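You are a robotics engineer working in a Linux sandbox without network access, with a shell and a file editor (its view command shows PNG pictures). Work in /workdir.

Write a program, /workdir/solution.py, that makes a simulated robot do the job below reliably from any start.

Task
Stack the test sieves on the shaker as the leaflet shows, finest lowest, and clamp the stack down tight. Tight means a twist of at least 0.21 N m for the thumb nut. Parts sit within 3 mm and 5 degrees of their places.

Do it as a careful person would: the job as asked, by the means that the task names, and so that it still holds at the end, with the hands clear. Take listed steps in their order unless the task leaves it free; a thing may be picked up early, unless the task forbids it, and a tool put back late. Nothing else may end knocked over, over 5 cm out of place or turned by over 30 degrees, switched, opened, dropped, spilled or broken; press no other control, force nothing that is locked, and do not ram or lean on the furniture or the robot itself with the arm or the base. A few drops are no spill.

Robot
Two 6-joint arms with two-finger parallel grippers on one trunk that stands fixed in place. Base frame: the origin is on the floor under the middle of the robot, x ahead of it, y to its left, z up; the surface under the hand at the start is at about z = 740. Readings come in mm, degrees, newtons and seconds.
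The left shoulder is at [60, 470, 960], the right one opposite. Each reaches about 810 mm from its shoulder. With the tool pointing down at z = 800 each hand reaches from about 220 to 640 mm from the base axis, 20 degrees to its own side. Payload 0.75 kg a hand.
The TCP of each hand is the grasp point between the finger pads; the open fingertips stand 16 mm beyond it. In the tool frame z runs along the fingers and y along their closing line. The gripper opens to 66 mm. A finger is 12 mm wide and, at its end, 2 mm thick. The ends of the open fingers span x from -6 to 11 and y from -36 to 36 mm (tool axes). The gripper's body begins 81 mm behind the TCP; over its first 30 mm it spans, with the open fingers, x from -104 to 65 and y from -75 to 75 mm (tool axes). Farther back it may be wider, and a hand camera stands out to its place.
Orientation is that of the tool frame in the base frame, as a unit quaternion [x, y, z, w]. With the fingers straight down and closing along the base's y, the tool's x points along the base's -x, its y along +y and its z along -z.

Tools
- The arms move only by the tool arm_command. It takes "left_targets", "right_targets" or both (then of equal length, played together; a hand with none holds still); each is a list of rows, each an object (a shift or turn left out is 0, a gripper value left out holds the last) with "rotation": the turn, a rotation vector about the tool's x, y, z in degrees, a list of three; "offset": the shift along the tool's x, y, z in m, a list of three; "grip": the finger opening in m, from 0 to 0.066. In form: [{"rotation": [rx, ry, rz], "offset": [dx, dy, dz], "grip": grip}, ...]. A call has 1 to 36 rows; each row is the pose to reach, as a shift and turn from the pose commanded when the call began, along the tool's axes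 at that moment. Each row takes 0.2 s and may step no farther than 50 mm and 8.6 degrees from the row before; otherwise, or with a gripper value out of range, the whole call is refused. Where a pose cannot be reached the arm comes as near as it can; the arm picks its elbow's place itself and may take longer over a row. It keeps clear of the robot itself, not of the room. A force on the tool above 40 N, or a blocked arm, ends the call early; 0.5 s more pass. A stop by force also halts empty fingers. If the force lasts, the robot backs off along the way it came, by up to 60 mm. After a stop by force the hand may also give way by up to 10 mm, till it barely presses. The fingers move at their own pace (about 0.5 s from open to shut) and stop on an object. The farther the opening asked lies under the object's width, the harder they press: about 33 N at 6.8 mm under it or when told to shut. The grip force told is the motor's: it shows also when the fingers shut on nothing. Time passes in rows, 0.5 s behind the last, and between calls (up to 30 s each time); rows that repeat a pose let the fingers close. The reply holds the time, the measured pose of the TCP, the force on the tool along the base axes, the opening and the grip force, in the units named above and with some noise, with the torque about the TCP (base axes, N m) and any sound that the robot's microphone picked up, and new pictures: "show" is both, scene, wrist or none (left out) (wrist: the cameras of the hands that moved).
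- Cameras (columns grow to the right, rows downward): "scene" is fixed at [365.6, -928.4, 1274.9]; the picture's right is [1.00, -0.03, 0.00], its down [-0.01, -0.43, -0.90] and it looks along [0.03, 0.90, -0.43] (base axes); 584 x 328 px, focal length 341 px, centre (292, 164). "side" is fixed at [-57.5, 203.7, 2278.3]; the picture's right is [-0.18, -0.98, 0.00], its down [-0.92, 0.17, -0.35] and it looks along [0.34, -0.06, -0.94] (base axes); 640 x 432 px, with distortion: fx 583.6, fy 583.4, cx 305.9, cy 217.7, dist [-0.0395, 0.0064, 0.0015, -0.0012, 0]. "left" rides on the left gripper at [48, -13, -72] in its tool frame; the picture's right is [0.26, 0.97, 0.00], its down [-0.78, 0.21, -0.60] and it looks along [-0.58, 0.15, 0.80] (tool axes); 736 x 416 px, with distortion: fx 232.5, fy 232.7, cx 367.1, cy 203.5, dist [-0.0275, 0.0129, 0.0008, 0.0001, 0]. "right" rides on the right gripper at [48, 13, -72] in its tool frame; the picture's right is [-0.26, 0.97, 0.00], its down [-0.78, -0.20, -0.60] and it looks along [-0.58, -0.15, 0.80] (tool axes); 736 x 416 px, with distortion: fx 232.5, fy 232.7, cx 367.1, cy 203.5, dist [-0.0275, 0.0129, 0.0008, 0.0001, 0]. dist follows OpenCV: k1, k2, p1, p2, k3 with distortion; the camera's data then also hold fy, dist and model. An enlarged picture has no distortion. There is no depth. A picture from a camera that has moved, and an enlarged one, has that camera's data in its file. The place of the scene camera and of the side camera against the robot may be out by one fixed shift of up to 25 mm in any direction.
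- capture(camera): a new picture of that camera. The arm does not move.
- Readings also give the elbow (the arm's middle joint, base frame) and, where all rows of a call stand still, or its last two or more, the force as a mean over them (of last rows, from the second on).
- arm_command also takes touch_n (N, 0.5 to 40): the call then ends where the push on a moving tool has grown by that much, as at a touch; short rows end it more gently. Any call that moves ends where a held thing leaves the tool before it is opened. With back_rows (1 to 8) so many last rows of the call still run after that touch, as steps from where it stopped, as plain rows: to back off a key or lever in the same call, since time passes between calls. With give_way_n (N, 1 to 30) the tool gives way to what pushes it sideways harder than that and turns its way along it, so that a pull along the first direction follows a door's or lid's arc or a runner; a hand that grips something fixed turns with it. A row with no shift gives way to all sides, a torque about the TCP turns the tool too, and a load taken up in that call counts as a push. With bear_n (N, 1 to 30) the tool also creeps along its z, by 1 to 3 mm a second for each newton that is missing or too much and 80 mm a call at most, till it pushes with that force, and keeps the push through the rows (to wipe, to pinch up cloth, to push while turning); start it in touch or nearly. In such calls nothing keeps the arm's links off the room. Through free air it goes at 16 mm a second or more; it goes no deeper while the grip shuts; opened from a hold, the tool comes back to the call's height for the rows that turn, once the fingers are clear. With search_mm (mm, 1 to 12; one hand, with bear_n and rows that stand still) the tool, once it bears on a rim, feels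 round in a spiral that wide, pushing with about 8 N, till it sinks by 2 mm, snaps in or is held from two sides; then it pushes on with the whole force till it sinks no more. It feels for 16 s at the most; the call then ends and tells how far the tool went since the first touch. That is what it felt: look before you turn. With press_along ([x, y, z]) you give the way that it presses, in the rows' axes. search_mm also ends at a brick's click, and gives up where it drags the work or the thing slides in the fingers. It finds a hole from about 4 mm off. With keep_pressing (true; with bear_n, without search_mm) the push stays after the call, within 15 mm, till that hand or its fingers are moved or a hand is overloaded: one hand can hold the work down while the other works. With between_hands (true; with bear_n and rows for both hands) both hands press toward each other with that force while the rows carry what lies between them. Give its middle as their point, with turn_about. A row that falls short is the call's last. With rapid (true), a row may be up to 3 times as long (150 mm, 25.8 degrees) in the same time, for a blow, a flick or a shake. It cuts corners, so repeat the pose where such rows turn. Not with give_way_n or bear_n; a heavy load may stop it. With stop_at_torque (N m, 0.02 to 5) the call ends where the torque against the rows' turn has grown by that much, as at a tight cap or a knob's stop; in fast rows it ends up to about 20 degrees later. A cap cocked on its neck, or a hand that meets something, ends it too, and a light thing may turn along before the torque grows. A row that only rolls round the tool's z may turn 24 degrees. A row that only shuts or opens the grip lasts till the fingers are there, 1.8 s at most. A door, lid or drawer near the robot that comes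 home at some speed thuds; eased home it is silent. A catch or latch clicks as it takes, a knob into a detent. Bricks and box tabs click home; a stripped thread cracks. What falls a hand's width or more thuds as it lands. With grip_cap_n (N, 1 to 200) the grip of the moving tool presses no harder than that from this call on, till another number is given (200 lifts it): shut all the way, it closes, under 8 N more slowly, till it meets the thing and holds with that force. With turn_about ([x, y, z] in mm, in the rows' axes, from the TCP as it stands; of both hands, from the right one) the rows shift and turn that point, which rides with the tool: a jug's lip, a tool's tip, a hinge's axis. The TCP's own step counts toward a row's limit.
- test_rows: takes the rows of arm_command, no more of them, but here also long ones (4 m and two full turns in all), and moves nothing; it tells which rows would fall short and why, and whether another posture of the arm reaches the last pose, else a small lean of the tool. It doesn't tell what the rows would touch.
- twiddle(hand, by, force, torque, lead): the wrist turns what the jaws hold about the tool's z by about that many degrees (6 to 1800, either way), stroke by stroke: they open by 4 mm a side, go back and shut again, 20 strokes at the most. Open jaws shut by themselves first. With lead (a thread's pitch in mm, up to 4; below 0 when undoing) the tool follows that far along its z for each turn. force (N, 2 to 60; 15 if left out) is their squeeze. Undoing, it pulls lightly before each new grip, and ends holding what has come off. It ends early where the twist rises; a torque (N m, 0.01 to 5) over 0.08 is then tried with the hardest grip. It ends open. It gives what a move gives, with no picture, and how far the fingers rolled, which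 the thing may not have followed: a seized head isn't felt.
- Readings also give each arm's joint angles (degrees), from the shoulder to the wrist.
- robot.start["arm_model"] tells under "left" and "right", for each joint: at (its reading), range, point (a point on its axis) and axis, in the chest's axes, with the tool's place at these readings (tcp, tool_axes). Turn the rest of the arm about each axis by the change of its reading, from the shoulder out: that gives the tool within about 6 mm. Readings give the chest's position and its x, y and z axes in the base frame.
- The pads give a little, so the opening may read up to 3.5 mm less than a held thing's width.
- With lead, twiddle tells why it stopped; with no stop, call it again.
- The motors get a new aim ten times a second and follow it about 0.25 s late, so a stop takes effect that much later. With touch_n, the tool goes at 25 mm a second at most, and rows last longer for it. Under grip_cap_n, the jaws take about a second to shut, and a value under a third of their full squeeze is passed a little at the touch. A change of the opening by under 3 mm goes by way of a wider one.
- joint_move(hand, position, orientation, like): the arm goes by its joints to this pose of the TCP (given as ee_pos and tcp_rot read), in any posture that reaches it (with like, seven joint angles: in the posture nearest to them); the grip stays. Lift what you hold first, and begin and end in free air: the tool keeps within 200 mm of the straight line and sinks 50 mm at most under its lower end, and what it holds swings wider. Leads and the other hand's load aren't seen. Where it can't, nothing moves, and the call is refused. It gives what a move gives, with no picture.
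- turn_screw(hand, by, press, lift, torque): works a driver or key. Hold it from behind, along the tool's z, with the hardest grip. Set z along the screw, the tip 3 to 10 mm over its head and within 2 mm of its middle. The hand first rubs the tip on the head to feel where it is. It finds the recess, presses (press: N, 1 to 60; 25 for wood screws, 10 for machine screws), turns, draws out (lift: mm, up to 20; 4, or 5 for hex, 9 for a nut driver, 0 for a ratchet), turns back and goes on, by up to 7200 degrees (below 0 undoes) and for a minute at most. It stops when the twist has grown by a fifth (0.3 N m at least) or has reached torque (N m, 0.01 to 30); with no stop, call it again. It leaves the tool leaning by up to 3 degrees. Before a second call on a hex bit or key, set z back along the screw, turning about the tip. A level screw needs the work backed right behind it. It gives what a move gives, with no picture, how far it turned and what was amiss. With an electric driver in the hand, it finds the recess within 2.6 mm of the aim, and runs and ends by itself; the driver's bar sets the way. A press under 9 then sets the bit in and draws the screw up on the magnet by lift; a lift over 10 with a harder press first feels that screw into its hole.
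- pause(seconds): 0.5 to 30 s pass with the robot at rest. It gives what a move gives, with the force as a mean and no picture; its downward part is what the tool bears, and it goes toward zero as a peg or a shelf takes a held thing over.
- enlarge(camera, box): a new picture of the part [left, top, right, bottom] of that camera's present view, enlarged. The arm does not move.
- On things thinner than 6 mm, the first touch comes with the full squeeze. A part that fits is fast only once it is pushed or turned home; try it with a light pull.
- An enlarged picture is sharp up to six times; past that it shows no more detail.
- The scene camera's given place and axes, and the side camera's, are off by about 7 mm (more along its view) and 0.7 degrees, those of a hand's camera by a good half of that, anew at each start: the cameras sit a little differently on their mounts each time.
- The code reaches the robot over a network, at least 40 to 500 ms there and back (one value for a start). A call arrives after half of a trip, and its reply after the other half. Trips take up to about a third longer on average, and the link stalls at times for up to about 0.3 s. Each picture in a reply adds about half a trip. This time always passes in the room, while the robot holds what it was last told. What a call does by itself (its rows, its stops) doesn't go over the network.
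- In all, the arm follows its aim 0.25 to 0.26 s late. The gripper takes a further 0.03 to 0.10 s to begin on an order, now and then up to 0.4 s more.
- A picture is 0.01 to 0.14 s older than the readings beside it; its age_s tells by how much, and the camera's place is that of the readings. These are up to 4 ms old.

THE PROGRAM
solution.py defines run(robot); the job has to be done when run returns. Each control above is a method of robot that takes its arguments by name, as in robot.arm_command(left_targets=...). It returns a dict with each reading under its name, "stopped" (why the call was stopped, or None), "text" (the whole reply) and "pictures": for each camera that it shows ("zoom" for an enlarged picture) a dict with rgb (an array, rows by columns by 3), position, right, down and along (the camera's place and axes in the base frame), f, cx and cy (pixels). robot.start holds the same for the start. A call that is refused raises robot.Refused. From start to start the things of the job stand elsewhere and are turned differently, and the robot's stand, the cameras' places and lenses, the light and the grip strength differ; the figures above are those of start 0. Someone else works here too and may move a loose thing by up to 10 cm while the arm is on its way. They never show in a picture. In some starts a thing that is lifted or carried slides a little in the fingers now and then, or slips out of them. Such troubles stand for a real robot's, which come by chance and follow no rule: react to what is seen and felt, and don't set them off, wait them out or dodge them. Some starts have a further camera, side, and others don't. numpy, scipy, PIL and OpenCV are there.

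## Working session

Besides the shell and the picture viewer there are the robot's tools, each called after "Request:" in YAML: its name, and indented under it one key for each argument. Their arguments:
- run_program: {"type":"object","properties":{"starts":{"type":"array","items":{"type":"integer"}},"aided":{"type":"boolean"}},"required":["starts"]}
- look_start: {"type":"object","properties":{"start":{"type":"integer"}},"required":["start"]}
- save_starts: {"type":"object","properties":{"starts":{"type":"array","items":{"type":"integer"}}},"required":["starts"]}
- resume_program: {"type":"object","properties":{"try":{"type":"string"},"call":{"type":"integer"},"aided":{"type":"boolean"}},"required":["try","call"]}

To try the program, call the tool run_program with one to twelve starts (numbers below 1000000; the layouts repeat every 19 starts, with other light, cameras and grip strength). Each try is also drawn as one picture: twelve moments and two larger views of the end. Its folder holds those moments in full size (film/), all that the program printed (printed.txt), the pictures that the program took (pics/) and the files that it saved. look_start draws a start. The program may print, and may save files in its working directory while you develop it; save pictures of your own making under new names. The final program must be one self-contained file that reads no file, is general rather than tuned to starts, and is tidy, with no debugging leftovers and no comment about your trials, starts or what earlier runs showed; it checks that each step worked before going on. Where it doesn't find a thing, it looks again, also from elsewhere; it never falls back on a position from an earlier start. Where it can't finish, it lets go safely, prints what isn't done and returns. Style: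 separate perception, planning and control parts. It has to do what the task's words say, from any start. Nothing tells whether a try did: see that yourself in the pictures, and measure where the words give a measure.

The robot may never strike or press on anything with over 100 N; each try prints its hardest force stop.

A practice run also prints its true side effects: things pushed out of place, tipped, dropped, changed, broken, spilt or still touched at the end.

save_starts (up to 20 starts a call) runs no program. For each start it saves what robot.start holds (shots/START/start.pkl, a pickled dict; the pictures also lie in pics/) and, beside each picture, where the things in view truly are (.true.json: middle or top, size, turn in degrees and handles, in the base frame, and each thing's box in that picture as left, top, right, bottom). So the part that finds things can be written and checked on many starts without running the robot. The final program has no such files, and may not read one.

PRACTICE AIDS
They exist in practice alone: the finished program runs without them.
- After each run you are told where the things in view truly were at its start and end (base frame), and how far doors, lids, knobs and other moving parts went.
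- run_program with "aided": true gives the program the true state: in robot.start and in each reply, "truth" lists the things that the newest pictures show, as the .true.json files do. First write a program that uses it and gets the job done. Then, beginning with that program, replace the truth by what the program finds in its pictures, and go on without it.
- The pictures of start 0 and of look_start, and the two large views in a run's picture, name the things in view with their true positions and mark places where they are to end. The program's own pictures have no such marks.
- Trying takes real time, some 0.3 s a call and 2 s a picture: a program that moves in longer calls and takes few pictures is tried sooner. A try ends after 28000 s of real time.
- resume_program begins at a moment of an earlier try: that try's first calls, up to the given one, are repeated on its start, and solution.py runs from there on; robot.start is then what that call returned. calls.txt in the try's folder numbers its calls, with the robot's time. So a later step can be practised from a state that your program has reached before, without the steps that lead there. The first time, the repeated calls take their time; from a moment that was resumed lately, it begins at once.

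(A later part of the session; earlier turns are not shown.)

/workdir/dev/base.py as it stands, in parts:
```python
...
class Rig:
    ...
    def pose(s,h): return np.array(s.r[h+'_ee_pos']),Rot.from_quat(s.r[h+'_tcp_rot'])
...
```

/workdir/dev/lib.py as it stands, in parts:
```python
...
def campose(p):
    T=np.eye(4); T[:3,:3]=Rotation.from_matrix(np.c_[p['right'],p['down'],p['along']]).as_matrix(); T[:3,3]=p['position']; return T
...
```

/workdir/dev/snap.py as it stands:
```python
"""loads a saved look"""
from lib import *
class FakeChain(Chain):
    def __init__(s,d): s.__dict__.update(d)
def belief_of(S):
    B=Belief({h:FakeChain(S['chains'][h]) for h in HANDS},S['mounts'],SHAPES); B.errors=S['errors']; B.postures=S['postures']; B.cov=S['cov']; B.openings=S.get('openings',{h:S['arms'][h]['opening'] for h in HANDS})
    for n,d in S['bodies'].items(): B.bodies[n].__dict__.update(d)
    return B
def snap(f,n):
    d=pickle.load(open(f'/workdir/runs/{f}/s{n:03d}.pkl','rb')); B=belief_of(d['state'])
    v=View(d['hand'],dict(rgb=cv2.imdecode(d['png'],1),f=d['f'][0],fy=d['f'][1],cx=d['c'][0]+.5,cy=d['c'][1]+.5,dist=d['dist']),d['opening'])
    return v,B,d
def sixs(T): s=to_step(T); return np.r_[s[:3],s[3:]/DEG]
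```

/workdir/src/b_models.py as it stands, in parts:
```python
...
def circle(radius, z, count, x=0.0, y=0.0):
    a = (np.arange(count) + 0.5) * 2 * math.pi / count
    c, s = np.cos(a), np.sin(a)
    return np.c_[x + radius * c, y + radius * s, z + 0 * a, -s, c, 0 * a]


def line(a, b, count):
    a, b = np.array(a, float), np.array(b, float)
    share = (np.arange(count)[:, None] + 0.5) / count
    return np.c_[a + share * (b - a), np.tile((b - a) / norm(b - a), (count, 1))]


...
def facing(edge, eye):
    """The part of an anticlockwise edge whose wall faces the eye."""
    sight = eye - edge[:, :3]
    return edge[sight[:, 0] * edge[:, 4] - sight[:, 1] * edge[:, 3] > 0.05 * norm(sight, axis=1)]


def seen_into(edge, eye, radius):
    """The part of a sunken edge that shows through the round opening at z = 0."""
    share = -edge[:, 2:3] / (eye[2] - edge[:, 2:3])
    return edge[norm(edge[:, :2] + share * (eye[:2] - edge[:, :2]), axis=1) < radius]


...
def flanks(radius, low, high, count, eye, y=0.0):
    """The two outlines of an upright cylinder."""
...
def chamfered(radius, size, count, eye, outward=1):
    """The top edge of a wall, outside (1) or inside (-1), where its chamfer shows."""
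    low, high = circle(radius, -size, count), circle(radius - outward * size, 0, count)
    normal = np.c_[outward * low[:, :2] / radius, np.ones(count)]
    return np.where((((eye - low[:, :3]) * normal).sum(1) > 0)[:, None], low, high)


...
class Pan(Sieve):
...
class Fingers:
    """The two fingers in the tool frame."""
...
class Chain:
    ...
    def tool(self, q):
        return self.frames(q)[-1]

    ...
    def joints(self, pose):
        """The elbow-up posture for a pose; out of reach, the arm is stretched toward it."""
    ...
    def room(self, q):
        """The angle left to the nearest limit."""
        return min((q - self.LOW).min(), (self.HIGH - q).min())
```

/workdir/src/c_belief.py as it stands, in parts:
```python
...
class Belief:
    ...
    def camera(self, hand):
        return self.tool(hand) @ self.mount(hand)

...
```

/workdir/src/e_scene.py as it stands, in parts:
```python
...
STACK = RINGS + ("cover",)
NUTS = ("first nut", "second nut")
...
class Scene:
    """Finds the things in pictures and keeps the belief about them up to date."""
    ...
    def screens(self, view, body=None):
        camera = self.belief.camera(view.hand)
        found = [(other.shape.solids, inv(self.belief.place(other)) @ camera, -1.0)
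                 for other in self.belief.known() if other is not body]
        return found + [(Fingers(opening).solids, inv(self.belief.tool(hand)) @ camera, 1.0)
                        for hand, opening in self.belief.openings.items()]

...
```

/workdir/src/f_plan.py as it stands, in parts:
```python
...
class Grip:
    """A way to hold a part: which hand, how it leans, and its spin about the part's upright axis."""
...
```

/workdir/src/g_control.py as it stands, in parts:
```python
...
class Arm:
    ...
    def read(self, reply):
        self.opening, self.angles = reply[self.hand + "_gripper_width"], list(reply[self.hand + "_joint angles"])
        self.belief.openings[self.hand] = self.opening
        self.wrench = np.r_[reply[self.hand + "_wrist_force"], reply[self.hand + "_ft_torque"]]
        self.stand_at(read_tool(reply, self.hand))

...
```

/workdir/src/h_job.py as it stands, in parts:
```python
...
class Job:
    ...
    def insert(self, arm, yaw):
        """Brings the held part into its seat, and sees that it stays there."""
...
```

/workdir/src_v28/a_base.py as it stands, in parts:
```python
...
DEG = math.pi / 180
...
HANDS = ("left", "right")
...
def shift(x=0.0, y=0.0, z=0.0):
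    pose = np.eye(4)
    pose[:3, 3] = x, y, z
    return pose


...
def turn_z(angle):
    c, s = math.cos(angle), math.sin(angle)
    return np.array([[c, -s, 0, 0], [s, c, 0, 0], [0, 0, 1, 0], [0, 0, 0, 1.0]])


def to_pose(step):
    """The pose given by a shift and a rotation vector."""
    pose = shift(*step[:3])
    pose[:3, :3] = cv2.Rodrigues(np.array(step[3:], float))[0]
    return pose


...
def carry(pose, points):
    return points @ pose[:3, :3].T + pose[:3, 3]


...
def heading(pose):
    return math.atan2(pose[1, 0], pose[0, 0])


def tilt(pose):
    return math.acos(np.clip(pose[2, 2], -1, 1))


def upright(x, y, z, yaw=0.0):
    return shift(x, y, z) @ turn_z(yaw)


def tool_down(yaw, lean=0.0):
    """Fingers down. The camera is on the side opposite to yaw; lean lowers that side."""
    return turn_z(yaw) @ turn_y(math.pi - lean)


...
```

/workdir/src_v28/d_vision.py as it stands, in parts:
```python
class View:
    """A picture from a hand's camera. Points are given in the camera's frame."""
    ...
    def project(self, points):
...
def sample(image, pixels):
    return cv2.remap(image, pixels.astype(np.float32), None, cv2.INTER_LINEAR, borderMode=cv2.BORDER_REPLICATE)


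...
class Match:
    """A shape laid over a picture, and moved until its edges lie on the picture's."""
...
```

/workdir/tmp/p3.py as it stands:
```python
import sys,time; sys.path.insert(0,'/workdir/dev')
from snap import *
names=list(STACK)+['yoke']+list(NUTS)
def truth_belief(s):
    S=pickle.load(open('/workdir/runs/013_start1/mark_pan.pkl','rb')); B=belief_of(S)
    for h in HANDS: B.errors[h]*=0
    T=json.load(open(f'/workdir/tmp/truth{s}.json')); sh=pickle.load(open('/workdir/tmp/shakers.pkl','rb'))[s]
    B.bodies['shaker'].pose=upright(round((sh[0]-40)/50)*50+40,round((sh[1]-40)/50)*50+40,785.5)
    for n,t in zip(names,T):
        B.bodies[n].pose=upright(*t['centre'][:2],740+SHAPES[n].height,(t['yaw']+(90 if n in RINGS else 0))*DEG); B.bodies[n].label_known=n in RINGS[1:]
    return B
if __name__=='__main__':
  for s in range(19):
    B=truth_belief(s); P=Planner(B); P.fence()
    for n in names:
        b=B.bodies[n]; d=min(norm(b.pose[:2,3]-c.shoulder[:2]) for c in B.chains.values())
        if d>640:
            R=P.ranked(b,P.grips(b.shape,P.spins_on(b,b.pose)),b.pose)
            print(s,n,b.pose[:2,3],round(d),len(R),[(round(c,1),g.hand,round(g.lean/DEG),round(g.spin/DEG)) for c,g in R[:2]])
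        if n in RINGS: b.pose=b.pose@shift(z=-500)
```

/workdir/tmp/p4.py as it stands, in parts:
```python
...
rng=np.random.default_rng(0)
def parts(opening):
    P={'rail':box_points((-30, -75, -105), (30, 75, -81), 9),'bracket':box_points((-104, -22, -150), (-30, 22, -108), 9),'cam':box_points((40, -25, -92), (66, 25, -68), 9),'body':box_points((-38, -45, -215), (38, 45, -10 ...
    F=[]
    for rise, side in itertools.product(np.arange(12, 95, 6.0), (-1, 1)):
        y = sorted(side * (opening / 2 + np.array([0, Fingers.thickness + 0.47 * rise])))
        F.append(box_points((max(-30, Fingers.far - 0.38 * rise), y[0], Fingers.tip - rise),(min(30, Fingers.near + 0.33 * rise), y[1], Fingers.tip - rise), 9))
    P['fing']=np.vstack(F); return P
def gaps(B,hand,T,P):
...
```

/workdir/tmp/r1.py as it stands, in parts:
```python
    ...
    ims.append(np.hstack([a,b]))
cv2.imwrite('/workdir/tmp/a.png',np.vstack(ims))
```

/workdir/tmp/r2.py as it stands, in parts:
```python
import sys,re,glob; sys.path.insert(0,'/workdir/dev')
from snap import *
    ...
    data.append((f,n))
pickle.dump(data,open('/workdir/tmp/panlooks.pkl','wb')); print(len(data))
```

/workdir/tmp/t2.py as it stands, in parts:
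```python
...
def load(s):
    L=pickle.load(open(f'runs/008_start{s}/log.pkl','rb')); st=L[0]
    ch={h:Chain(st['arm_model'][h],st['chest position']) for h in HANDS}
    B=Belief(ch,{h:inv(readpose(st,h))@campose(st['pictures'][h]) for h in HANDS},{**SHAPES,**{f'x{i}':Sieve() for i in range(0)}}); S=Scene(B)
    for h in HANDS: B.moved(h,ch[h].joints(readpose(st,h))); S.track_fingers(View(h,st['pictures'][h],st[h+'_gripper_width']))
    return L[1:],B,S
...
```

```bash
cd /workdir && cat > tmp/r3.py <<'E'
import sys,re,glob; sys.path.insert(0,'/workdir/dev')
from snap import *
data=pickle.load(open('/workdir/tmp/panlooks.pkl','rb'))
L=[]
for f,n in data:
    v,B,d=snap(f,n); _,B2,_=snap(f,n+1); B2.postures=B.postures; B2.openings=B.openings
    b=B2.bodies['pan']; cam=B2.camera(v.hand)
    ref=upright(*b.pose[:2,3],764 if b.pose[2,3]<790 else B2.bodies['shaker'].pose[2,3]+24.5,heading(b.pose))
    dist=norm(cam[:3,3]-ref[:3,3])
    if dist>190: continue
    L.append((f,n,v,inv(cam)@ref,Scene(B2).screens(v,b),b.pose[2,3]>790,dist))
print(len(L))
def variant(floor,ch_o,ch_i,ro=38.5,ri=36.0,bottom=True):
    class P(Sieve):
        def edges(self,eye):
            E=[chamfered(ro,ch_o,64,eye),chamfered(ri,ch_i,64,eye,-1),flanks(self.radius,-self.pitch+2,-2,4,eye)]
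            if floor: E.append(seen_into(circle(*floor,40),eye,self.bore-.7))
            if bottom: E.append(facing(circle(self.radius,-self.pitch,48),eye))
            return np.vstack(E)
    return P()
cov=np.diag((np.array([1,1,2,2.5*DEG,2.5*DEG,DEG]))**2)
for name,sh in dict(now=variant((35.9,-15.2),.45,.45),nofloor=variant(None,.45,.45),nofl0=variant(None,.01,.01),nofl2=variant(None,.2,.2),f16=variant((36,-16),.45,.45),f145=variant((36,-14.5),.45,.45),f335=variant((33,-16),.45,.45)).items():
    R=[]
    for f,n,v,T,scr,placed,dist in L:
        m=Match(v,sh,T,cov,scr); o=inv(T)@m.pose; R.append([o[2,3],tilt(o)/DEG,m.score,m.support,placed,norm(o[:2,3])])
    R=np.array(R)
    for p in (0,1):
        r=R[R[:,4]==p]; print(name,p,len(r),'z %.2f+-%.2f tilt %.2f max %.2f sc %.2f sup %.2f min %.2f xy %.2f'%(r[:,0].mean(),r[:,0].std(),r[:,1].mean(),r[:,1].max(),r[:,2].mean(),r[:,3].mean(),r[:,3].min(),r[:,5].mean()))
E
python tmp/r3.py
```

```text
67
now 0 19 z 0.41+-0.50 tilt 0.89 max 1.82 sc 0.64 sup 0.86 min 0.68 xy 0.26
now 1 48 z 0.16+-0.44 tilt 1.09 max 4.54 sc 0.62 sup 0.86 min 0.75 xy 0.31
nofloor 0 19 z 0.47+-0.71 tilt 0.80 max 2.35 sc 0.64 sup 0.85 min 0.57 xy 0.23
nofloor 1 48 z 0.16+-0.63 tilt 0.70 max 2.83 sc 0.64 sup 0.86 min 0.67 xy 0.35
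nofl0 0 19 z 0.08+-0.70 tilt 0.87 max 2.35 sc 0.64 sup 0.86 min 0.57 xy 0.24
nofl0 1 48 z -0.13+-0.64 tilt 0.76 max 3.32 sc 0.64 sup 0.86 min 0.65 xy 0.38
nofl2 0 19 z 0.22+-0.71 tilt 0.85 max 2.37 sc 0.64 sup 0.85 min 0.57 xy 0.23
nofl2 1 48 z 0.01+-0.62 tilt 0.63 max 2.43 sc 0.64 sup 0.86 min 0.65 xy 0.36
f16 0 19 z 0.41+-0.74 tilt 0.88 max 2.07 sc 0.64 sup 0.87 min 0.71 xy 0.28
f16 1 48 z 0.17+-0.48 tilt 1.03 max 4.01 sc 0.63 sup 0.87 min 0.75 xy 0.34
f145 0 19 z 0.40+-0.74 tilt 0.92 max 3.22 sc 0.62 sup 0.84 min 0.68 xy 0.23
f145 1 48 z 0.15+-0.52 tilt 0.70 max 2.65 sc 0.62 sup 0.86 min 0.70 xy 0.39
f335 0 19 z 0.22+-0.60 tilt 0.89 max 2.82 sc 0.57 sup 0.79 min 0.61 xy 0.18
f335 1 48 z 0.16+-0.46 tilt 1.01 max 2.84 sc 0.60 sup 0.83 min 0.64 xy 0.39
```

```bash
cd /workdir && cat > tmp/r4.py <<'E'
import sys,time; sys.path.insert(0,'/workdir/tmp')
from p4 import *
cases=((0,NUTS[0]),(6,NUTS[0]),(11,NUTS[0]),(12,NUTS[0]),(17,NUTS[1]))
for s,n in cases:
    B=truth_belief(s); b=B.bodies[n]; print('layout',s,b.pose[:2,3],B.bodies['shaker'].pose[:2,3],[ (k,o.pose[:2,3].round()) for k,o in B.bodies.items() if o is not b and k!='shaker' and norm(o.pose[:2,3]-b.pose[:2,3])<200])
    for maxside,dx,dy,op in ((0,0,0,44),(0,5,0,44),(0,5,12,66),(15,5,12,66),(30,5,12,66)):
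        P=parts(op)
        def T_of(x):
            x[2:5]=np.clip(x[2:5],[-maxside,-dx,-dy],[maxside,dx,dy])
            R=turn_z(x[0]*DEG)@to_pose([0,0,0,x[2]*DEG,0,0])@tool_down(0,x[1]*DEG)
            p=b.pose[:3,3]+(0,0,-6+5*(math.cos(x[1]*DEG)+abs(math.sin(x[1]*DEG))-1))+carry(turn_z(x[0]*DEG),np.array([x[3],x[4],0]))
            return shift(*p)@R@inv(Fingers.pinch)
        for hand in HANDS:
            if norm(b.pose[:2,3]-B.chains[hand].shoulder[:2])>760: continue
            f=lambda x:-min(gaps(B,hand,T_of(x.copy()),P)[0].values())
            X=np.c_[rng.uniform(-180,180,400),rng.uniform(-55,55,400),rng.uniform(-1,1,(400,3))*[maxside,dx,dy]]
            X=X[np.argsort([f(x) for x in X])[:4]]
            r=min((minimize(f,x,method='Nelder-Mead',options=dict(maxfev=250,initial_simplex=x+np.r_[np.zeros((1,5)),-5*np.diag(np.sign(x+1e-9))])) for x in X),key=lambda r:r.fun)
            g,q=gaps(B,hand,T_of(r.x),P)
            print('  ',hand,(maxside,dx,dy),'best %.1f'%-r.fun,r.x.round(),{k:round(v) for k,v in g.items() if v<-r.fun+3},(q/DEG).round(),flush=True)
E
time python tmp/r4.py
```

```text
layout 0 [621.  72.] [490.  90.] [('yellow', array([585., 254.]))]
   left (0, 0, 0) best 3.3 [169. -31.   0.   0.   0.] {'limit': 3, 'fing': 3, 'fore': 3} [  40.   80.   26.  -19.   48. -141.]
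   left (0, 5, 0) best 3.3 [169. -31.   0.   0.   0.] {'limit': 3, 'fing': 3, 'fore': 3} [  40.   80.   26.  -19.   48. -141.]
   left (0, 5, 12) best 4.5 [176. -29.   0.   5. -12.] {'limit': 5, 'fing': 5, 'fore': 5} [  40.   79.   26.  -22.   52. -134.]
   left (15, 5, 12) best 3.7 [-46.  32.  -8.  -3.  12.] {'limit': 4, 'cam': 4, 'fing': 4} [ 30.  80.  26.  21.  47. -25.]
   left (30, 5, 12) best 2.7 [170. -24.  19.   5.   4.] {'body': 5, 'fing': 3, 'fore': 3} [  34.   77.   33.    9.   42. -157.]
layout 6 [602.  30.] [490.  40.] [('black', array([ 629., -107.]))]
   left (0, 0, 0) best -6.0 [-14.  35.   0.   0.   0.] {'limit': -6, 'fing': -6} [ 44.  83.  20. -22.  48.  41.]
   right (0, 0, 0) best -15.6 [-137.  -42.    0.    0.    0.] {'limit': -16, 'fing': -16} [ -43.   86.   18.   -0.   34. -180.]
   left (0, 5, 0) best -5.7 [160. -32.   0.  -5.   0.] {'limit': -6, 'body': -5, 'fing': -6, 'fore': -4} [  42.   83.   20.  -16.   47. -150.]
   right (0, 5, 0) best -14.6 [42. 42.  0. -3.  0.] {'limit': -15, 'cam': -14, 'fing': -15} [-43.  86.  18.   2.  34.  -3.]
   left (0, 5, 12) best -4.8 [165. -31.   0.  -2. -12.] {'limit': -5, 'body': -5, 'fing': -5, 'fore': -3} [  42.   83.   21.  -18.   50. -144.]
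   right (0, 5, 12) best -14.5 [ 42.  42.   0.  -4. -12.] {'limit': -14, 'cam': -14, 'fing': -14} [-42.  86.  18.  -1.  34.   1.]
   left (15, 5, 12) best 0.1 [-17.  29. -13.   1.   7.] {'cam': 0, 'body': 0, 'fing': 0, 'fore': 1} [38. 79. 27.  0. 42. 24.]
   right (15, 5, 12) best -7.0 [-142.  -44.  -15.    0.   12.] {'limit': -7, 'bracket': -7, 'fing': -7} [ -39.   83.   26.  -22.   27. -171.]
   left (30, 5, 12) best -1.3 [165. -26.  16.  -3.   0.] {'limit': -1, 'bracket': -1, 'body': -1, 'fing': 2, 'fore': -1} [  38.   81.   23.    4.   45. -155.]
   right (30, 5, 12) best -12.9 [ 35.  40.   8.  -5. -12.] {'limit': -13, 'cam': -13} [-41.  85.  18.  -3.  35.  -7.]
layout 11 [644.  54.] [490.  40.] [('yellow', array([567., 234.])), ('second nut', array([ 545., -115.]))]
   left (0, 0, 0) best -0.7 [144. -37.   0.   0.   0.] {'limit': 0, 'bracket': -1, 'body': -1, 'fing': 1, 'fore': -1} [ 35.  81.  26.   1.  36. 178.]
   left (0, 5, 0) best 1.8 [136. -36.   0.   5.   0.] {'limit': 2, 'bracket': 2, 'fing': 2} [ 34.  80.  27.  10.  37. 164.]
   left (0, 5, 12) best 2.1 [143. -36.   0.   5. -12.] {'limit': 2, 'bracket': 2, 'body': 2, 'fing': 2} [ 34.  80.  27.   3.  37. 174.]
   left (15, 5, 12) best 4.6 [137. -43.  12.   5.  -8.] {'limit': 5, 'bracket': 5, 'fing': 5} [ 30.  79.  33.  35.  32. 146.]
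   left (30, 5, 12) best 3.9 [134. -44.  12.   5.  -5.] {'limit': 4, 'bracket': 4, 'fing': 4} [ 29.  80.  33.  40.  32. 140.]
layout 12 [594.  59.] [490.  40.] [('yellow', array([485., 206.])), ('black', array([ 536., -105.]))]
   left (0, 0, 0) best -4.0 [-180.  -29.    0.    0.    0.] {'limit': -4, 'fing': -4} [  44.   82.   20.  -23.   58. -128.]
   right (0, 0, 0) best -20.7 [-138.  -48.    0.    0.    0.] {'limit': -19, 'bracket': -21, 'fing': -21} [-45.  87.  19.   6.  26. 173.]
   left (0, 5, 0) best -2.8 [-3. 30.  0.  2.  0.] {'limit': -3, 'fing': -3, 'fore': -3} [ 43.  82.  21. -23.  56.  50.]
   right (0, 5, 0) best -20.8 [-124.  -51.    0.    3.    0.] {'bracket': -18, 'fing': -21} [ -42.   86.   24.  -30.   23. -143.]
   left (0, 5, 12) best -2.6 [-180.  -28.    0.   -1.   -4.] {'limit': -3, 'fing': -3, 'fore': -3} [  43.   82.   21.  -22.   58. -128.]
   right (0, 5, 12) best -20.6 [-137.  -49.    0.    4.    9.] {'bracket': -21, 'fing': -21} [-44.  85.  23.   3.  23. 176.]
   left (15, 5, 12) best 1.1 [-13.  21. -12.   3.   1.] {'limit': 1, 'body': 1, 'fing': 2, 'fore': 1} [37. 81. 22.  2. 54. 26.]
   right (15, 5, 12) best -19.7 [-139.  -49.   -6.    3.    5.] {'bracket': -20, 'fing': -20} [-44.  85.  23.  -5.  23. 178.]
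   left (30, 5, 12) best 1.2 [-11.  15. -23.  -3.   3.] {'limit': 1, 'fing': 1} [33. 81. 23. 19. 55. 16.]
   right (30, 5, 12) best -20.9 [-155.  -48.  -26.    2.   -9.] {'rail': -21, 'bracket': -21, 'fing': -21} [-45.  85.  26.  -3.  15. 151.]
layout 17 [666.  78.] [540.  90.] [('black', array([667., -60.]))]
   left (0, 0, 0) best -6.3 [155. -38.   0.   0.   0.] {'limit': -6, 'body': -4, 'fing': -6} [  35.   83.   22.   -9.   38. -165.]
   left (0, 5, 0) best -6.3 [159. -38.   0.   2.   0.] {'limit': -6, 'fing': -6, 'fore': -6} [  36.   83.   22.  -14.   39. -157.]
   left (0, 5, 12) best -5.8 [166. -37.   0.   5. -12.] {'limit': -6, 'body': -6, 'fing': -6} [  36.   83.   22.  -20.   42. -146.]
   left (15, 5, 12) best -5.3 [ -6.  32. -15.  -5.  12.] {'limit': -5, 'cam': -5, 'body': -4} [33. 83. 21. -4. 41. 34.]
   left (30, 5, 12) best -3.1 [155. -37.   8.   1.  -6.] {'limit': -3, 'bracket': -3, 'body': -3, 'fing': -2, 'fore': -2} [  32.   82.   24.    5.   36. -174.]
real	1m4.422s
user	1m4.325s
sys	0m0.092s
```

```bash
cd /workdir && cat > tmp/r5.py <<'E'
import sys,time; sys.path.insert(0,'/workdir/tmp')
from p4 import *
for s,n in ((14,'black'),(17,'black')):
    B=truth_belief(s); b=B.bodies[n]; print('layout',s,b.pose[:2,3],B.bodies['shaker'].pose[:2,3],[ (k,o.pose[:2,3].round()) for k,o in B.bodies.items() if o is not b and k!='shaker' and norm(o.pose[:2,3]-b.pose[:2,3])<200])
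    for maxside,dy,op in ((0,0,20),(0,26,66),(15,26,66),(30,26,66)):
        P=parts(op)
        def T_of(x):
            x[2:4]=np.clip(x[2:4],[-maxside,-dy],[maxside,dy])
            R=turn_z(x[0]*DEG)@shift(37.25,0,-6+5*(math.cos(x[1]*DEG)+abs(math.sin(x[1]*DEG))-1))@turn_z(np.pi/2*np.sign(x[4]))@to_pose([0,0,0,x[2]*DEG,0,0])@tool_down(0,x[1]*DEG)@shift(y=x[3])
            return shift(*b.pose[:3,3])@R@inv(Fingers.pinch)
        for hand in HANDS:
            if norm(b.pose[:2,3]-B.chains[hand].shoulder[:2])>790: continue
            f=lambda x:-min(gaps(B,hand,T_of(x.copy()),P)[0].values())
            X=np.c_[rng.uniform(-180,180,800),rng.uniform(-55,55,800),rng.uniform(-1,1,(800,3))*[maxside,dy,30]]
            X=X[np.argsort([f(x) for x in X])[:4]]
            r=min((minimize(f,x,method='Nelder-Mead',options=dict(maxfev=250,initial_simplex=x+np.r_[np.zeros((1,5)),-5*np.diag(np.sign(x+1e-9))])) for x in X),key=lambda r:r.fun)
            g,q=gaps(B,hand,T_of(r.x),P)
            print('  ',hand,(maxside,dy),'best %.1f'%-r.fun,r.x.round(),{k:round(v) for k,v in g.items() if v<-r.fun+3},(q/DEG).round(),flush=True)
E
time python tmp/r5.py
```

```text
layout 14 [678.  84.] [540. 190.] [('green', array([614., -85.]))]
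   left (0, 0) best -0.6 [ 73. -39.   0.   0.  16.] {'limit': -1, 'bracket': -1, 'body': -1} [  32.   81.   26.  -16.   36. -156.]
   left (0, 26) best 5.1 [ 81. -37.   0. -26.   0.] {'limit': 5, 'bracket': 5, 'body': 5, 'fing': 7} [  31.   79.   29.  -21.   39. -145.]
   left (15, 26) best 7.8 [ 86. -33.   8. -26.   2.] {'limit': 8, 'bracket': 8, 'fing': 8} [  30.   78.   30.  -12.   39. -145.]
   left (30, 26) best 7.1 [ 85. -32.  12. -22.  28.] {'limit': 7, 'bracket': 8, 'fing': 7} [  29.   79.   30.   -4.   38. -150.]
layout 17 [667. -60.] [540.  90.] [('green', array([ 616., -191.])), ('second nut', array([666.,  78.]))]
   right (0, 0) best 11.3 [-69. -51.   0.   0. -14.] {'limit': 11, 'bracket': 11} [-34.  77.  40.  38.  16. 135.]
   right (0, 26) best 17.0 [-77.  53.   0. -26.   4.] {'limit': 17, 'cam': 17, 'fing': 17} [-34.  75.  44.  60.  19. -72.]
   right (15, 26) best 16.4 [-79. -49.  -1.  26. -22.] {'limit': 16, 'bracket': 16, 'fing': 16} [-34.  76.  43.  47.  22. 119.]
   right (30, 26) best 17.0 [-77.  52.   0. -26.   3.] {'limit': 17, 'cam': 17, 'fing': 17} [-34.  75.  44.  60.  19. -72.]
real	0m18.778s
user	0m18.852s
sys	0m0.044s
```

Request:
look_start:
  start: 17

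```text
time: 0.0
left_ee_pos: [298.5, 190.5, 1131.1]
left_tcp_rot: [0.002, 1.0, 0.008, -0.006]
left_wrist_force: [0.3, -0.3, -0.2]
left_ft_torque: [-0.01, 0.0, -0.02]
left_gripper_width: 66.1
left_grasp_force: 0.0
left_joint angles: [49.5, 4.2, 0.0, 71.1, 0.0, 105.8, 49.3]
left_elbow: [115.6, 405.3, 1253.4]
right_ee_pos: [274.8, -90.1, 1093.4]
right_tcp_rot: [-0.004, 1.0, -0.009, -0.005]
right_wrist_force: [-0.1, 0.1, -0.7]
right_ft_torque: [-0.01, 0.01, 0.04]
right_gripper_width: 65.8
right_grasp_force: 0.1
right_joint angles: [60.5, 17.6, 0.0, 59.8, 0.1, 103.8, 60.1]
right_elbow: [132.5, -341.2, 1229.5]
chest position: [-0.2, -0.2, 959.9]
chest axes: [[1.0, 0.0, 0.0], [0.0, 1.0, 0.0], [0.0, 0.0, 1.0]]
pictures: runs/034_start17/pics/000_scene.png, runs/034_start17/pics/000_right.png, runs/034_start17/pics/000_left.png, runs/034_start17/pics/000_side.png
```

View /workdir/runs/034_start17/pics/000_scene.png

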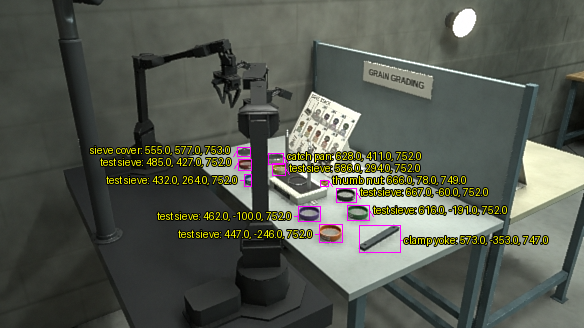

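View /workdir/runs/034_start17/pics/000_side.png

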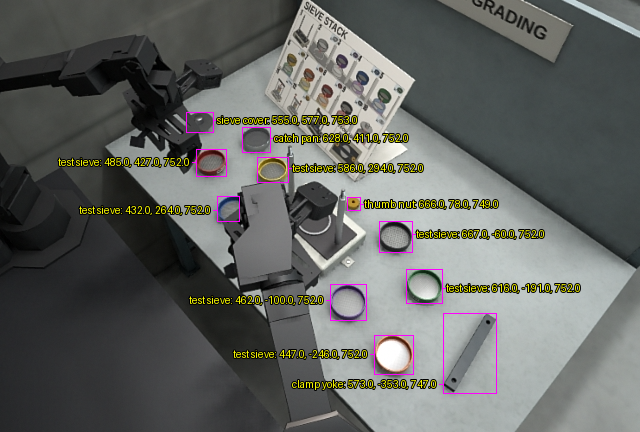

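```bash
cd /workdir && python - <<'E'
import pickle
S=pickle.load(open('shots/14/start.pkl','rb')); print(S['arm_model']['left']['range'], S['arm_model']['left']['at'])
E
ls shots/14/pics; cat > tmp/r6.py <<'E'
import sys,time; sys.path.insert(0,'/workdir/tmp')
from p4 import *
def best(B,pos,nut):
    P=parts(50 if nut else 20); out=-99
    def T_of(x):
        up=-6+5*(math.cos(x[1]*DEG)+abs(math.sin(x[1]*DEG))-1)
        R=turn_z(x[0]*DEG)@shift(0 if nut else 37.25,0,up)@turn_z(0 if nut else np.pi/2*np.sign(x[2]))@tool_down(0,x[1]*DEG)
        return shift(*pos)@R@inv(Fingers.pinch)
    for hand in HANDS:
        ch=B.chains[hand]
        if norm(pos[:2]-ch.shoulder[:2])>765: continue
        X=np.array(list(itertools.product(range(0,360,10),range(-50,51,5),(1,) if nut else (1,-1))),float)
        lim=np.array([min(ch.room(ch.joints(T_of(x)))/DEG,99) for x in X]); X=X[lim>2]
        if len(X)>120: X=X[rng.choice(len(X),120,replace=False)]
        for x in X:
            g=gaps(B,hand,T_of(x),P)[0]; g.pop('limit'); g.pop('fing'); out=max(out,min(g.values()))
    return out
for s,nut in ((14,0),(12,1),(17,1)):
    B=truth_belief(s); sh=B.bodies['shaker'].pose[:2,3]; print(s,sh)
    ys=np.arange(-200,260,30)+sh[1]; print('    ',ys.astype(int))
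    for x in sh[0]+np.array((115,138,160) if not nut else (95,115,135)):
        print(int(x),np.array([best(B,np.array([x,y,758 if nut else 764]),nut) for y in ys]).round().astype(int),flush=True)
E
time python tmp/r6.py
```

```text
[[-175.0, 175.0], [-104.0, 70.0], [0.0, 0.0], [2.0, 178.0], [-175.0, 175.0], [-105.0, 126.0], [-175.0, 175.0]] [31.11, -5.1, 0.0, 73.87, 0.09, 112.33, 30.96]
000_left.json
000_left.png
000_left.true.json
000_right.json
000_right.png
000_right.true.json
000_scene.json
000_scene.png
000_scene.true.json
000_side.json
000_side.png
000_side.true.json
14 [540. 190.]
     [-10  20  50  80 110 140 170 200 230 260 290 320 350 380 410 440]
655 [-99 -99 -13  -3  15  16   9  27  35  38  46  59  61  72  80  97]
678 [-99 -99 -99 -17  -3  13  17  20  31  44  49  58  69  70  88  97]
700 [-99 -99 -99 -99 -12  -3   6  13  30  38  44  49  63  68  80  93]
12 [490.  40.]
     [-160 -130 -100  -70  -40  -10   20   50   80  110  140  170  200  230  260  290]
585 [71 62 55 44 24 -2  5  6  9 24 45 55 61 67 78 91]
605 [69 60 50 39 21  3 -9 13 18 29 45 55 63 64 80 91]
625 [ 66  60  48  30  18  -7 -19   7  23  30  43  53  57  64  78  95]
17 [540.  90.]
     [-110  -80  -50  -20   10   40   70  100  130  160  190  220  250  280  310  340]
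635 [ 62  48  35 -99 -99 -19   5  -1  -2  19  35  53  60  65  79  91]
655 [ 48  35  15 -99 -99 -99 -19   5  10  22  35  47  57  64  77  91]
675 [ 35  15 -99 -99 -99 -99 -99  -6  10  18  32  40  53  62  74  91]
real	0m19.725s
user	0m19.864s
sys	0m0.040s
```

```bash
cd /workdir && cat > tmp/r7.py <<'E'
import sys; sys.path.insert(0,'/workdir/tmp')
from p3 import *
ims=[]
for s in map(int,sys.argv[1:]):
    S=pickle.load(open(f'/workdir/shots/{s}/start.pkl','rb')); P=S['pictures']; name='side' if 'side' in P else 'scene'
    p=P[name]; v=View('left',p,0); cam=campose(p)
    xs=np.arange(860,380,-1.0); ys=np.arange(560,-160,-1.0)
    pts=np.dstack([*np.meshgrid(xs,ys,indexing='ij'),np.full((len(xs),len(ys)),740.)])
    im=sample(np.ascontiguousarray(v.rgb[:,:,::-1]),v.project(carry(inv(cam),pts)))
    B=truth_belief(s); px=lambda x,y:(int(560-y),int(860-x))
    for n,b in B.bodies.items():
        if n in STACK+NUTS: cv2.circle(im,px(*b.pose[:2,3]),int(b.shape.radius),(0,255,0),1)
    x,y=B.bodies['shaker'].pose[:2,3]; cv2.rectangle(im,px(x-72,y-107),px(x+72,y+107),(0,255,255),1)
    for gx in range(600,850,50): cv2.line(im,px(gx,560),px(gx,-160),(255,0,0),1); cv2.putText(im,str(gx),px(gx,560),0,.45,(0,0,255),1)
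    for gy in range(-100,560,100): cv2.putText(im,str(gy),px(385,gy),0,.45,(0,0,255),1); cv2.line(im,px(860,gy),px(840,gy),(0,0,255),1)
    cv2.putText(im,f'{s} {name}',(560,20),0,.6,(0,0,255),2); ims.append(im)
cv2.imwrite('/workdir/tmp/a.png',np.vstack([np.hstack(ims[i:i+2]) for i in range(0,len(ims),2)]))
E
python tmp/r7.py 0 6 11 12 14 17
```

```text
(no output)
```

View /workdir/tmp/a.png

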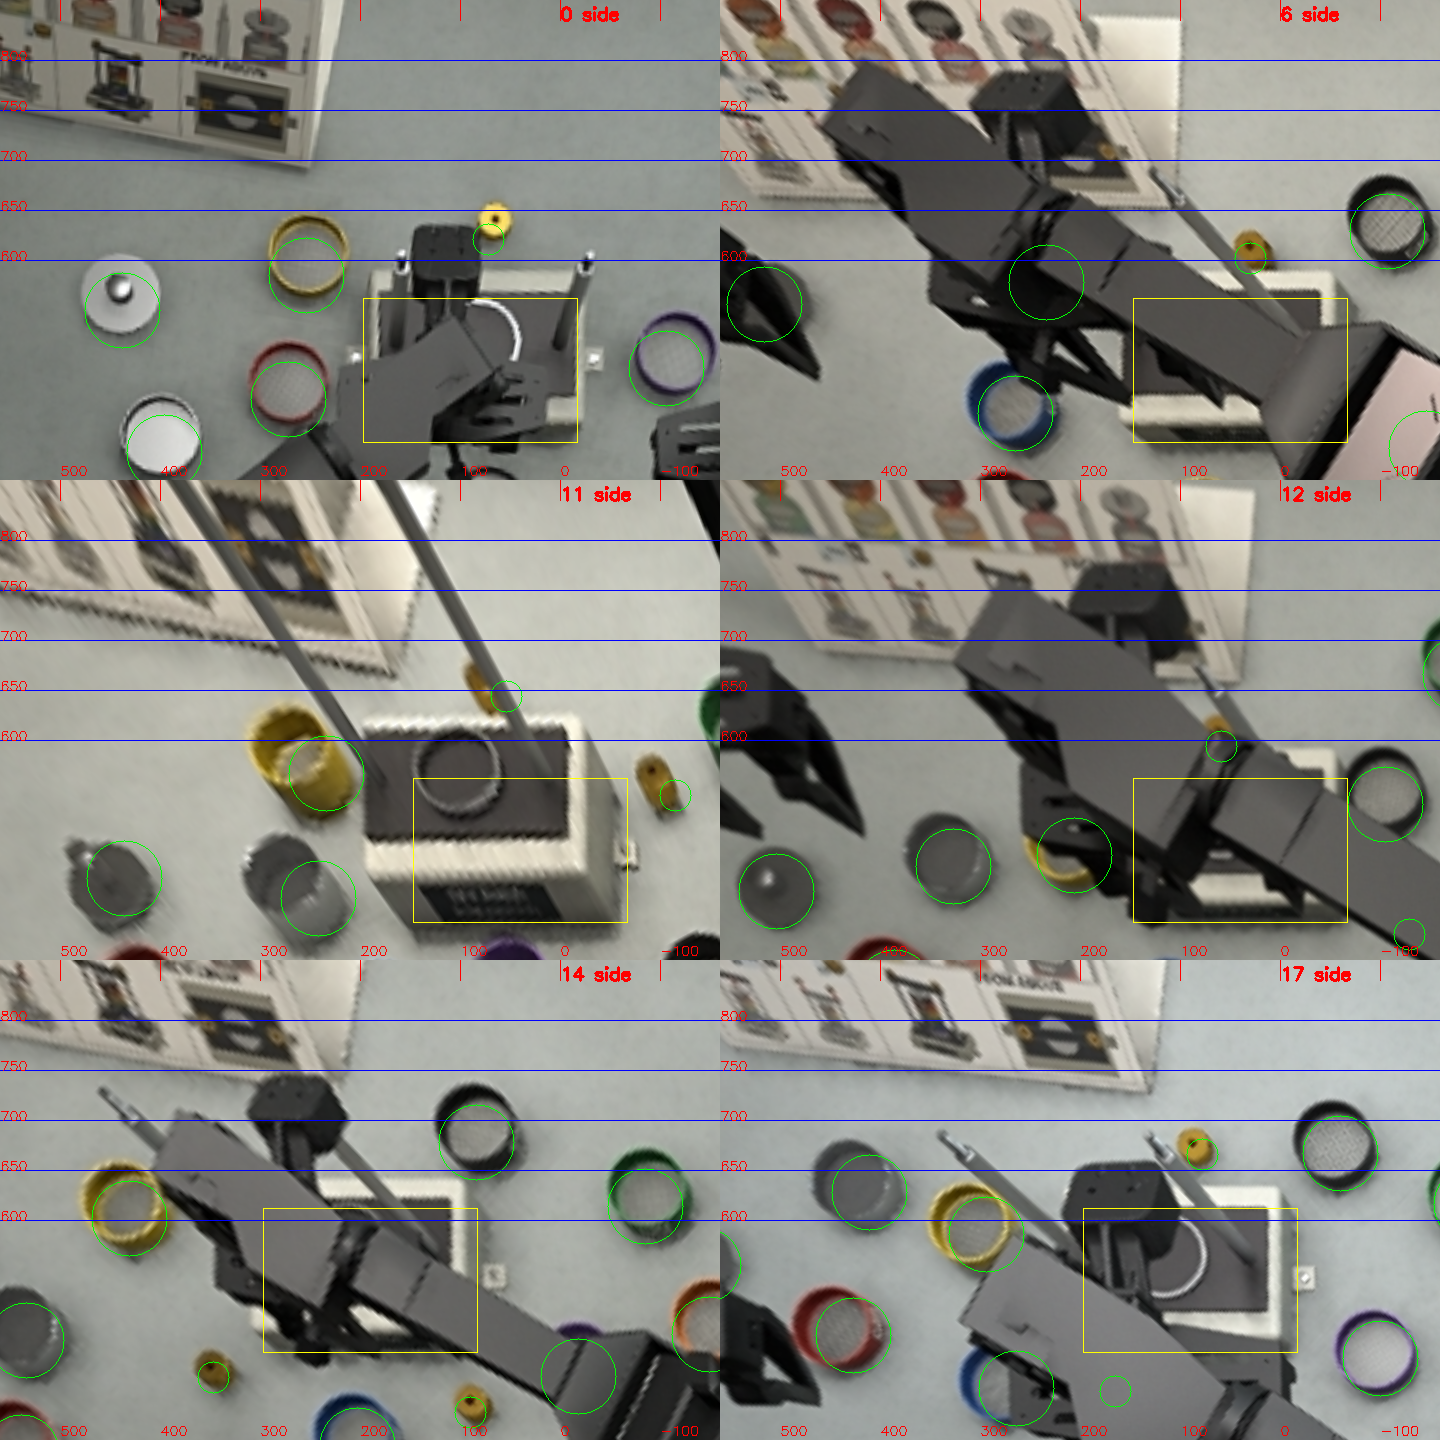

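```bash
cd /workdir && cat > tmp/r8.py <<'E'
import sys,time; sys.path.insert(0,'/workdir/tmp')
from p4 import *
def run(B,b,T_of,lo,hi,P,label):
    lo,hi=np.array(lo,float),np.array(hi,float)
    for hand in HANDS:
        if norm(b.pose[:2,3]-B.chains[hand].shoulder[:2])>790: continue
        def G(x):
            g,q=gaps(B,hand,T_of(np.clip(x,lo,hi)),P); g['fing']+=8; return g,q
        f=lambda x:-min(G(x)[0].values())
        X=rng.uniform(lo,hi,(900,len(lo))); X=X[np.argsort([f(x) for x in X])[:4]]
        r=min((minimize(f,x,method='Nelder-Mead',options=dict(maxfev=250,initial_simplex=x+np.r_[np.zeros((1,len(x))),-4*np.diag(np.sign(x+1e-9))])) for x in X),key=lambda r:r.fun)
        g,q=G(r.x)
        if -r.fun>-5: print('  ',label,hand,'best %.1f'%-r.fun,np.clip(r.x,lo,hi).round(),{k:round(v) for k,v in g.items() if v<-r.fun+3},(q/DEG).round(),flush=True)
for s in (14,17):
    B=truth_belief(s); b=B.bodies['black']; print(s)
    for side,tw in ((0,0),(0,45),(20,45)):
        # x: spin of the finger's place, lean, side lean, extra twist, which finger
        def T_of(x):
            sg=1 if x[4]>0 else -1
            up=-0.5+5*(math.cos(x[1]*DEG)+abs(math.sin(x[1]*DEG))-1)
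            return shift(*b.pose[:3,3])@turn_z(x[0]*DEG)@shift(26,0,up)@turn_z(sg*np.pi/2+x[3]*DEG)@to_pose([0,0,0,x[2]*DEG,0,0])@tool_down(0,x[1]*DEG)@shift(y=-sg*34)@inv(Fingers.pinch)
        run(B,b,T_of,[-180,-55,-side,-tw,-30],[180,55,side,tw,30],parts(66),(side,tw))
for s,n in ((0,NUTS[0]),(6,NUTS[0]),(11,NUTS[0]),(12,NUTS[0]),(17,NUTS[1])):
    B=truth_belief(s); b=B.bodies[n]; print(s); sx=B.bodies['shaker'].pose[0,3]
    for off in (0,7):
        def T_of(x):
            c=b.pose[:3,3]+(x[3],x[4],18.5); c[0]=max(c[0],sx+116)
            return Grip('left',Pan(),np.pi/2*np.sign(x[2]),x[1]*DEG,x[0]*DEG).tool(shift(*c))
        run(B,b,T_of,[-180,-48,-30,-off,-off],[180,48,30,off,off],parts(4),off)
E
time python tmp/r8.py
```

```text
14
   (0, 0) left best 7.7 [ 79. -38.   0.   0.  22.] {'limit': 8, 'bracket': 8, 'body': 8} [  31.   78.   30.  -20.   37. -148.]
   (0, 45) left best 10.1 [118.  34.   0. -44. -26.] {'limit': 10, 'cam': 10, 'body': 10} [ 31.  78.  29. -13.  41.  23.]
   (20, 45) left best 11.6 [ 95. -35.   6. -14.   0.] {'limit': 12, 'bracket': 12, 'body': 12} [  30.   77.   32.  -13.   38. -149.]
17
   (0, 0) right best 18.9 [-76.  55.   0.   0.   1.] {'limit': 19, 'cam': 19} [-34.  75.  46.  68.  17. -79.]
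   (0, 45) right best 27.4 [-118.   50.    0.   45.   16.] {'limit': 27, 'cam': 27} [-34.  72.  49.  50.  17. -59.]
   (20, 45) right best 27.1 [-121.  -46.   -3.   45.  -12.] {'limit': 27, 'bracket': 27, 'fing': 27} [-34.  72.  48.  37.  20. 128.]
0
   0 left best 18.5 [ 41. -37.  10.   0.   0.] {'limit': 19, 'bracket': 19, 'fore': 19} [ 29.  75.  35.  21.  37. 146.]
   7 left best 17.2 [ 98.  34. -10.  -5.  -7.] {'limit': 17, 'rail': 17, 'cam': 17, 'body': 19, 'fing': 17, 'fore': 17} [ 41.  75.  32. -32.  53.  65.]
6
   0 left best 14.3 [ 36. -42.  11.   0.   0.] {'limit': 14, 'bracket': 14} [ 32.  76.  35.  28.  32. 139.]
   0 right best -0.8 [146.  45. -15.   0.   0.] {'limit': -1, 'cam': -1, 'body': 0, 'fing': 1} [-43.  81.  25. -19.  31.  26.]
   7 left best 18.2 [ 41. -39.  15.  -7.   7.] {'limit': 18, 'bracket': 18, 'body': 19} [ 32.  75.  36.  19.  33. 151.]
   7 right best 8.9 [-52. -48. -17.   4.  -7.] {'limit': 9, 'bracket': 10, 'body': 9} [-39.  78.  34.   2.  20. 177.]
11
   0 left best 14.7 [-153.  -41.  -18.    0.    0.] {'limit': 15, 'bracket': 15, 'body': 18, 'fing': 15} [ 32.  76.  34.  32.  38. 129.]
   7 left best 16.5 [-151.  -38.  -15.   -1.    7.] {'limit': 16, 'rail': 19, 'body': 16, 'fing': 16} [ 33.  76.  34.  28.  39. 134.]
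12
   0 left best 24.0 [ 44. -35.  21.   0.   0.] {'limit': 24, 'rail': 24, 'fing': 24} [ 31.  73.  38.  14.  36. 156.]
   7 left best 25.0 [ 47. -32.  30.  -3.   7.] {'limit': 25, 'rail': 25, 'body': 25, 'fing': 25} [ 32.  73.  37.  10.  39. 163.]
17
   0 left best 2.4 [ 44. -47.   4.   0.   0.] {'limit': 2, 'bracket': 2} [ 26.  80.  29.  32.  29. 137.]
   7 left best 4.3 [-162.  -43.   -3.   -1.    7.] {'limit': 4, 'body': 4, 'fing': 4} [ 26.  80.  28.  42.  48. 112.]
real	0m58.277s
user	0m58.281s
sys	0m0.096s
```

```bash
cd /workdir && cp -r src src_v33 && cat > tmp/e1.py <<'E'
import sys; sys.path.insert(0,'/workdir/dev'); from ed import *
M,V,P,C,J='b_models','d_vision','f_plan','g_control','h_job'
print(open('/workdir/dev/ed.py').read())
E
python tmp/e1.py; tail -30 runs/033_start3/log.txt; python - <<'E'
import json
for s in (3,0,6,11,12,14,17):
    T=json.load(open(f'/workdir/tmp/truth{s}.json')); print(s,[t['centre'][:2] for t in T])
E
```

```text
def sub(p,a,b):
    p='/workdir/src/'+p if '/' not in p else '/workdir/'+p; s=open(p).read(); assert a in s,(p,a); open(p,'w').write(s.replace(a,b))
def cut(p,a,b,new):
    p='/workdir/src/'+p if '/' not in p else '/workdir/'+p; s=open(p).read(); i=s.index(a); j=s.index(b,i+1) if b else len(s); open(p,'w').write(s[:i]+new+s[j:])

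  File "solution.py", line 1869, in run
    try: main(spy)
         ~~~~^^^^^
  File "solution.py", line 1754, in run
    Job(robot).run()
    ~~~~~~~~~~~~~~^^
  File "solution.py", line 1738, in run
    self.begin()
    ~~~~~~~~~~^^
  File "solution.py", line 1735, in begin
    self.survey(self.bodies.values())
    ~~~~~~~~~~~^^^^^^^^^^^^^^^^^^^^^^
  File "solution.py", line 1796, in <lambda>
    old = getattr(cls, name); setattr(cls, name, lambda self, *a, **k: f(old, self, *a, **k))
                                                                       ~^^^^^^^^^^^^^^^^^^^^
  File "solution.py", line 1841, in _h
    r = old(self, *a, **k)
  File "solution.py", line 1445, in survey
    self.go(hand, shift(x + 30 * attempt, y, 1060 - lean) @ tool_down(-self.SIDE[hand] * (15 - 30 * attempt) * DEG, lean * DEG), 4)
    ~~~~~~~^^^^^^^^^^^^^^^^^^^^^^^^^^^^^^^^^^^^^^^^^^^^^^^^^^^^^^^^^^^^^^^^^^^^^^^^^^^^^^^^^^^^^^^^^^^^^^^^^^^^^^^^^^^^^^^^^^^^^^^^
  File "solution.py", line 1425, in go
    self.travel(self.arms[hand], goal, opening)
    ~~~~~~~~~~~^^^^^^^^^^^^^^^^^^^^^^^^^^^^^^^^
  File "solution.py", line 1431, in travel
    path = self.planner.route(arm.hand, goal, max(opening or 0, arm.opening), arm.load)
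  File "solution.py", line 1147, in route
    raise Trouble("a pose is out of reach")
<run_path>.Trouble: a pose is out of reach

[31 59s] END cpu 20
3 [[501.0, 372.0], [379.0, -148.0], [349.0, 175.0], [698.0, -174.0], [607.0, 190.0], [413.0, -315.0], [340.0, 414.0], [536.0, -167.0], [462.0, 505.0], [588.0, -385.0], [331.0, -47.0], [354.0, 50.0]]
0 [[408.0, 396.0], [492.0, -106.0], [334.0, 263.0], [561.0, -237.0], [585.0, 254.0], [380.0, -232.0], [461.0, 272.0], [341.0, 77.0], [550.0, 438.0], [444.0, -385.0], [621.0, 72.0], [302.0, -266.0]]
6 [[578.0, 234.0], [412.0, -146.0], [447.0, 265.0], [584.0, -241.0], [332.0, 69.0], [374.0, -273.0], [340.0, 268.0], [629.0, -107.0], [556.0, 516.0], [496.0, -358.0], [602.0, 30.0], [291.0, -52.0]]
11 [[442.0, 242.0], [335.0, 20.0], [316.0, 144.0], [591.0, -203.0], [567.0, 234.0], [471.0, -447.0], [336.0, 383.0], [338.0, -166.0], [462.0, 436.0], [412.0, -351.0], [644.0, 54.0], [545.0, -115.0]]
12 [[474.0, 327.0], [436.0, -224.0], [330.0, 105.0], [666.0, -180.0], [485.0, 206.0], [322.0, -303.0], [353.0, 386.0], [536.0, -105.0], [449.0, 504.0], [465.0, -448.0], [594.0, 59.0], [406.0, -129.0]]
14 [[480.0, 534.0], [444.0, -18.0], [375.0, 203.0], [614.0, -85.0], [602.0, 431.0], [486.0, -149.0], [368.0, 539.0], [678.0, 84.0], [596.0, 640.0], [464.0, -265.0], [408.0, 90.0], [443.0, 347.0]]
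17 [[628.0, 411.0], [462.0, -100.0], [432.0, 264.0], [616.0, -191.0], [586.0, 294.0], [447.0, -246.0], [485.0, 427.0], [667.0, -60.0], [555.0, 577.0], [573.0, -353.0], [429.0, 165.0], [666.0, 78.0]]
```

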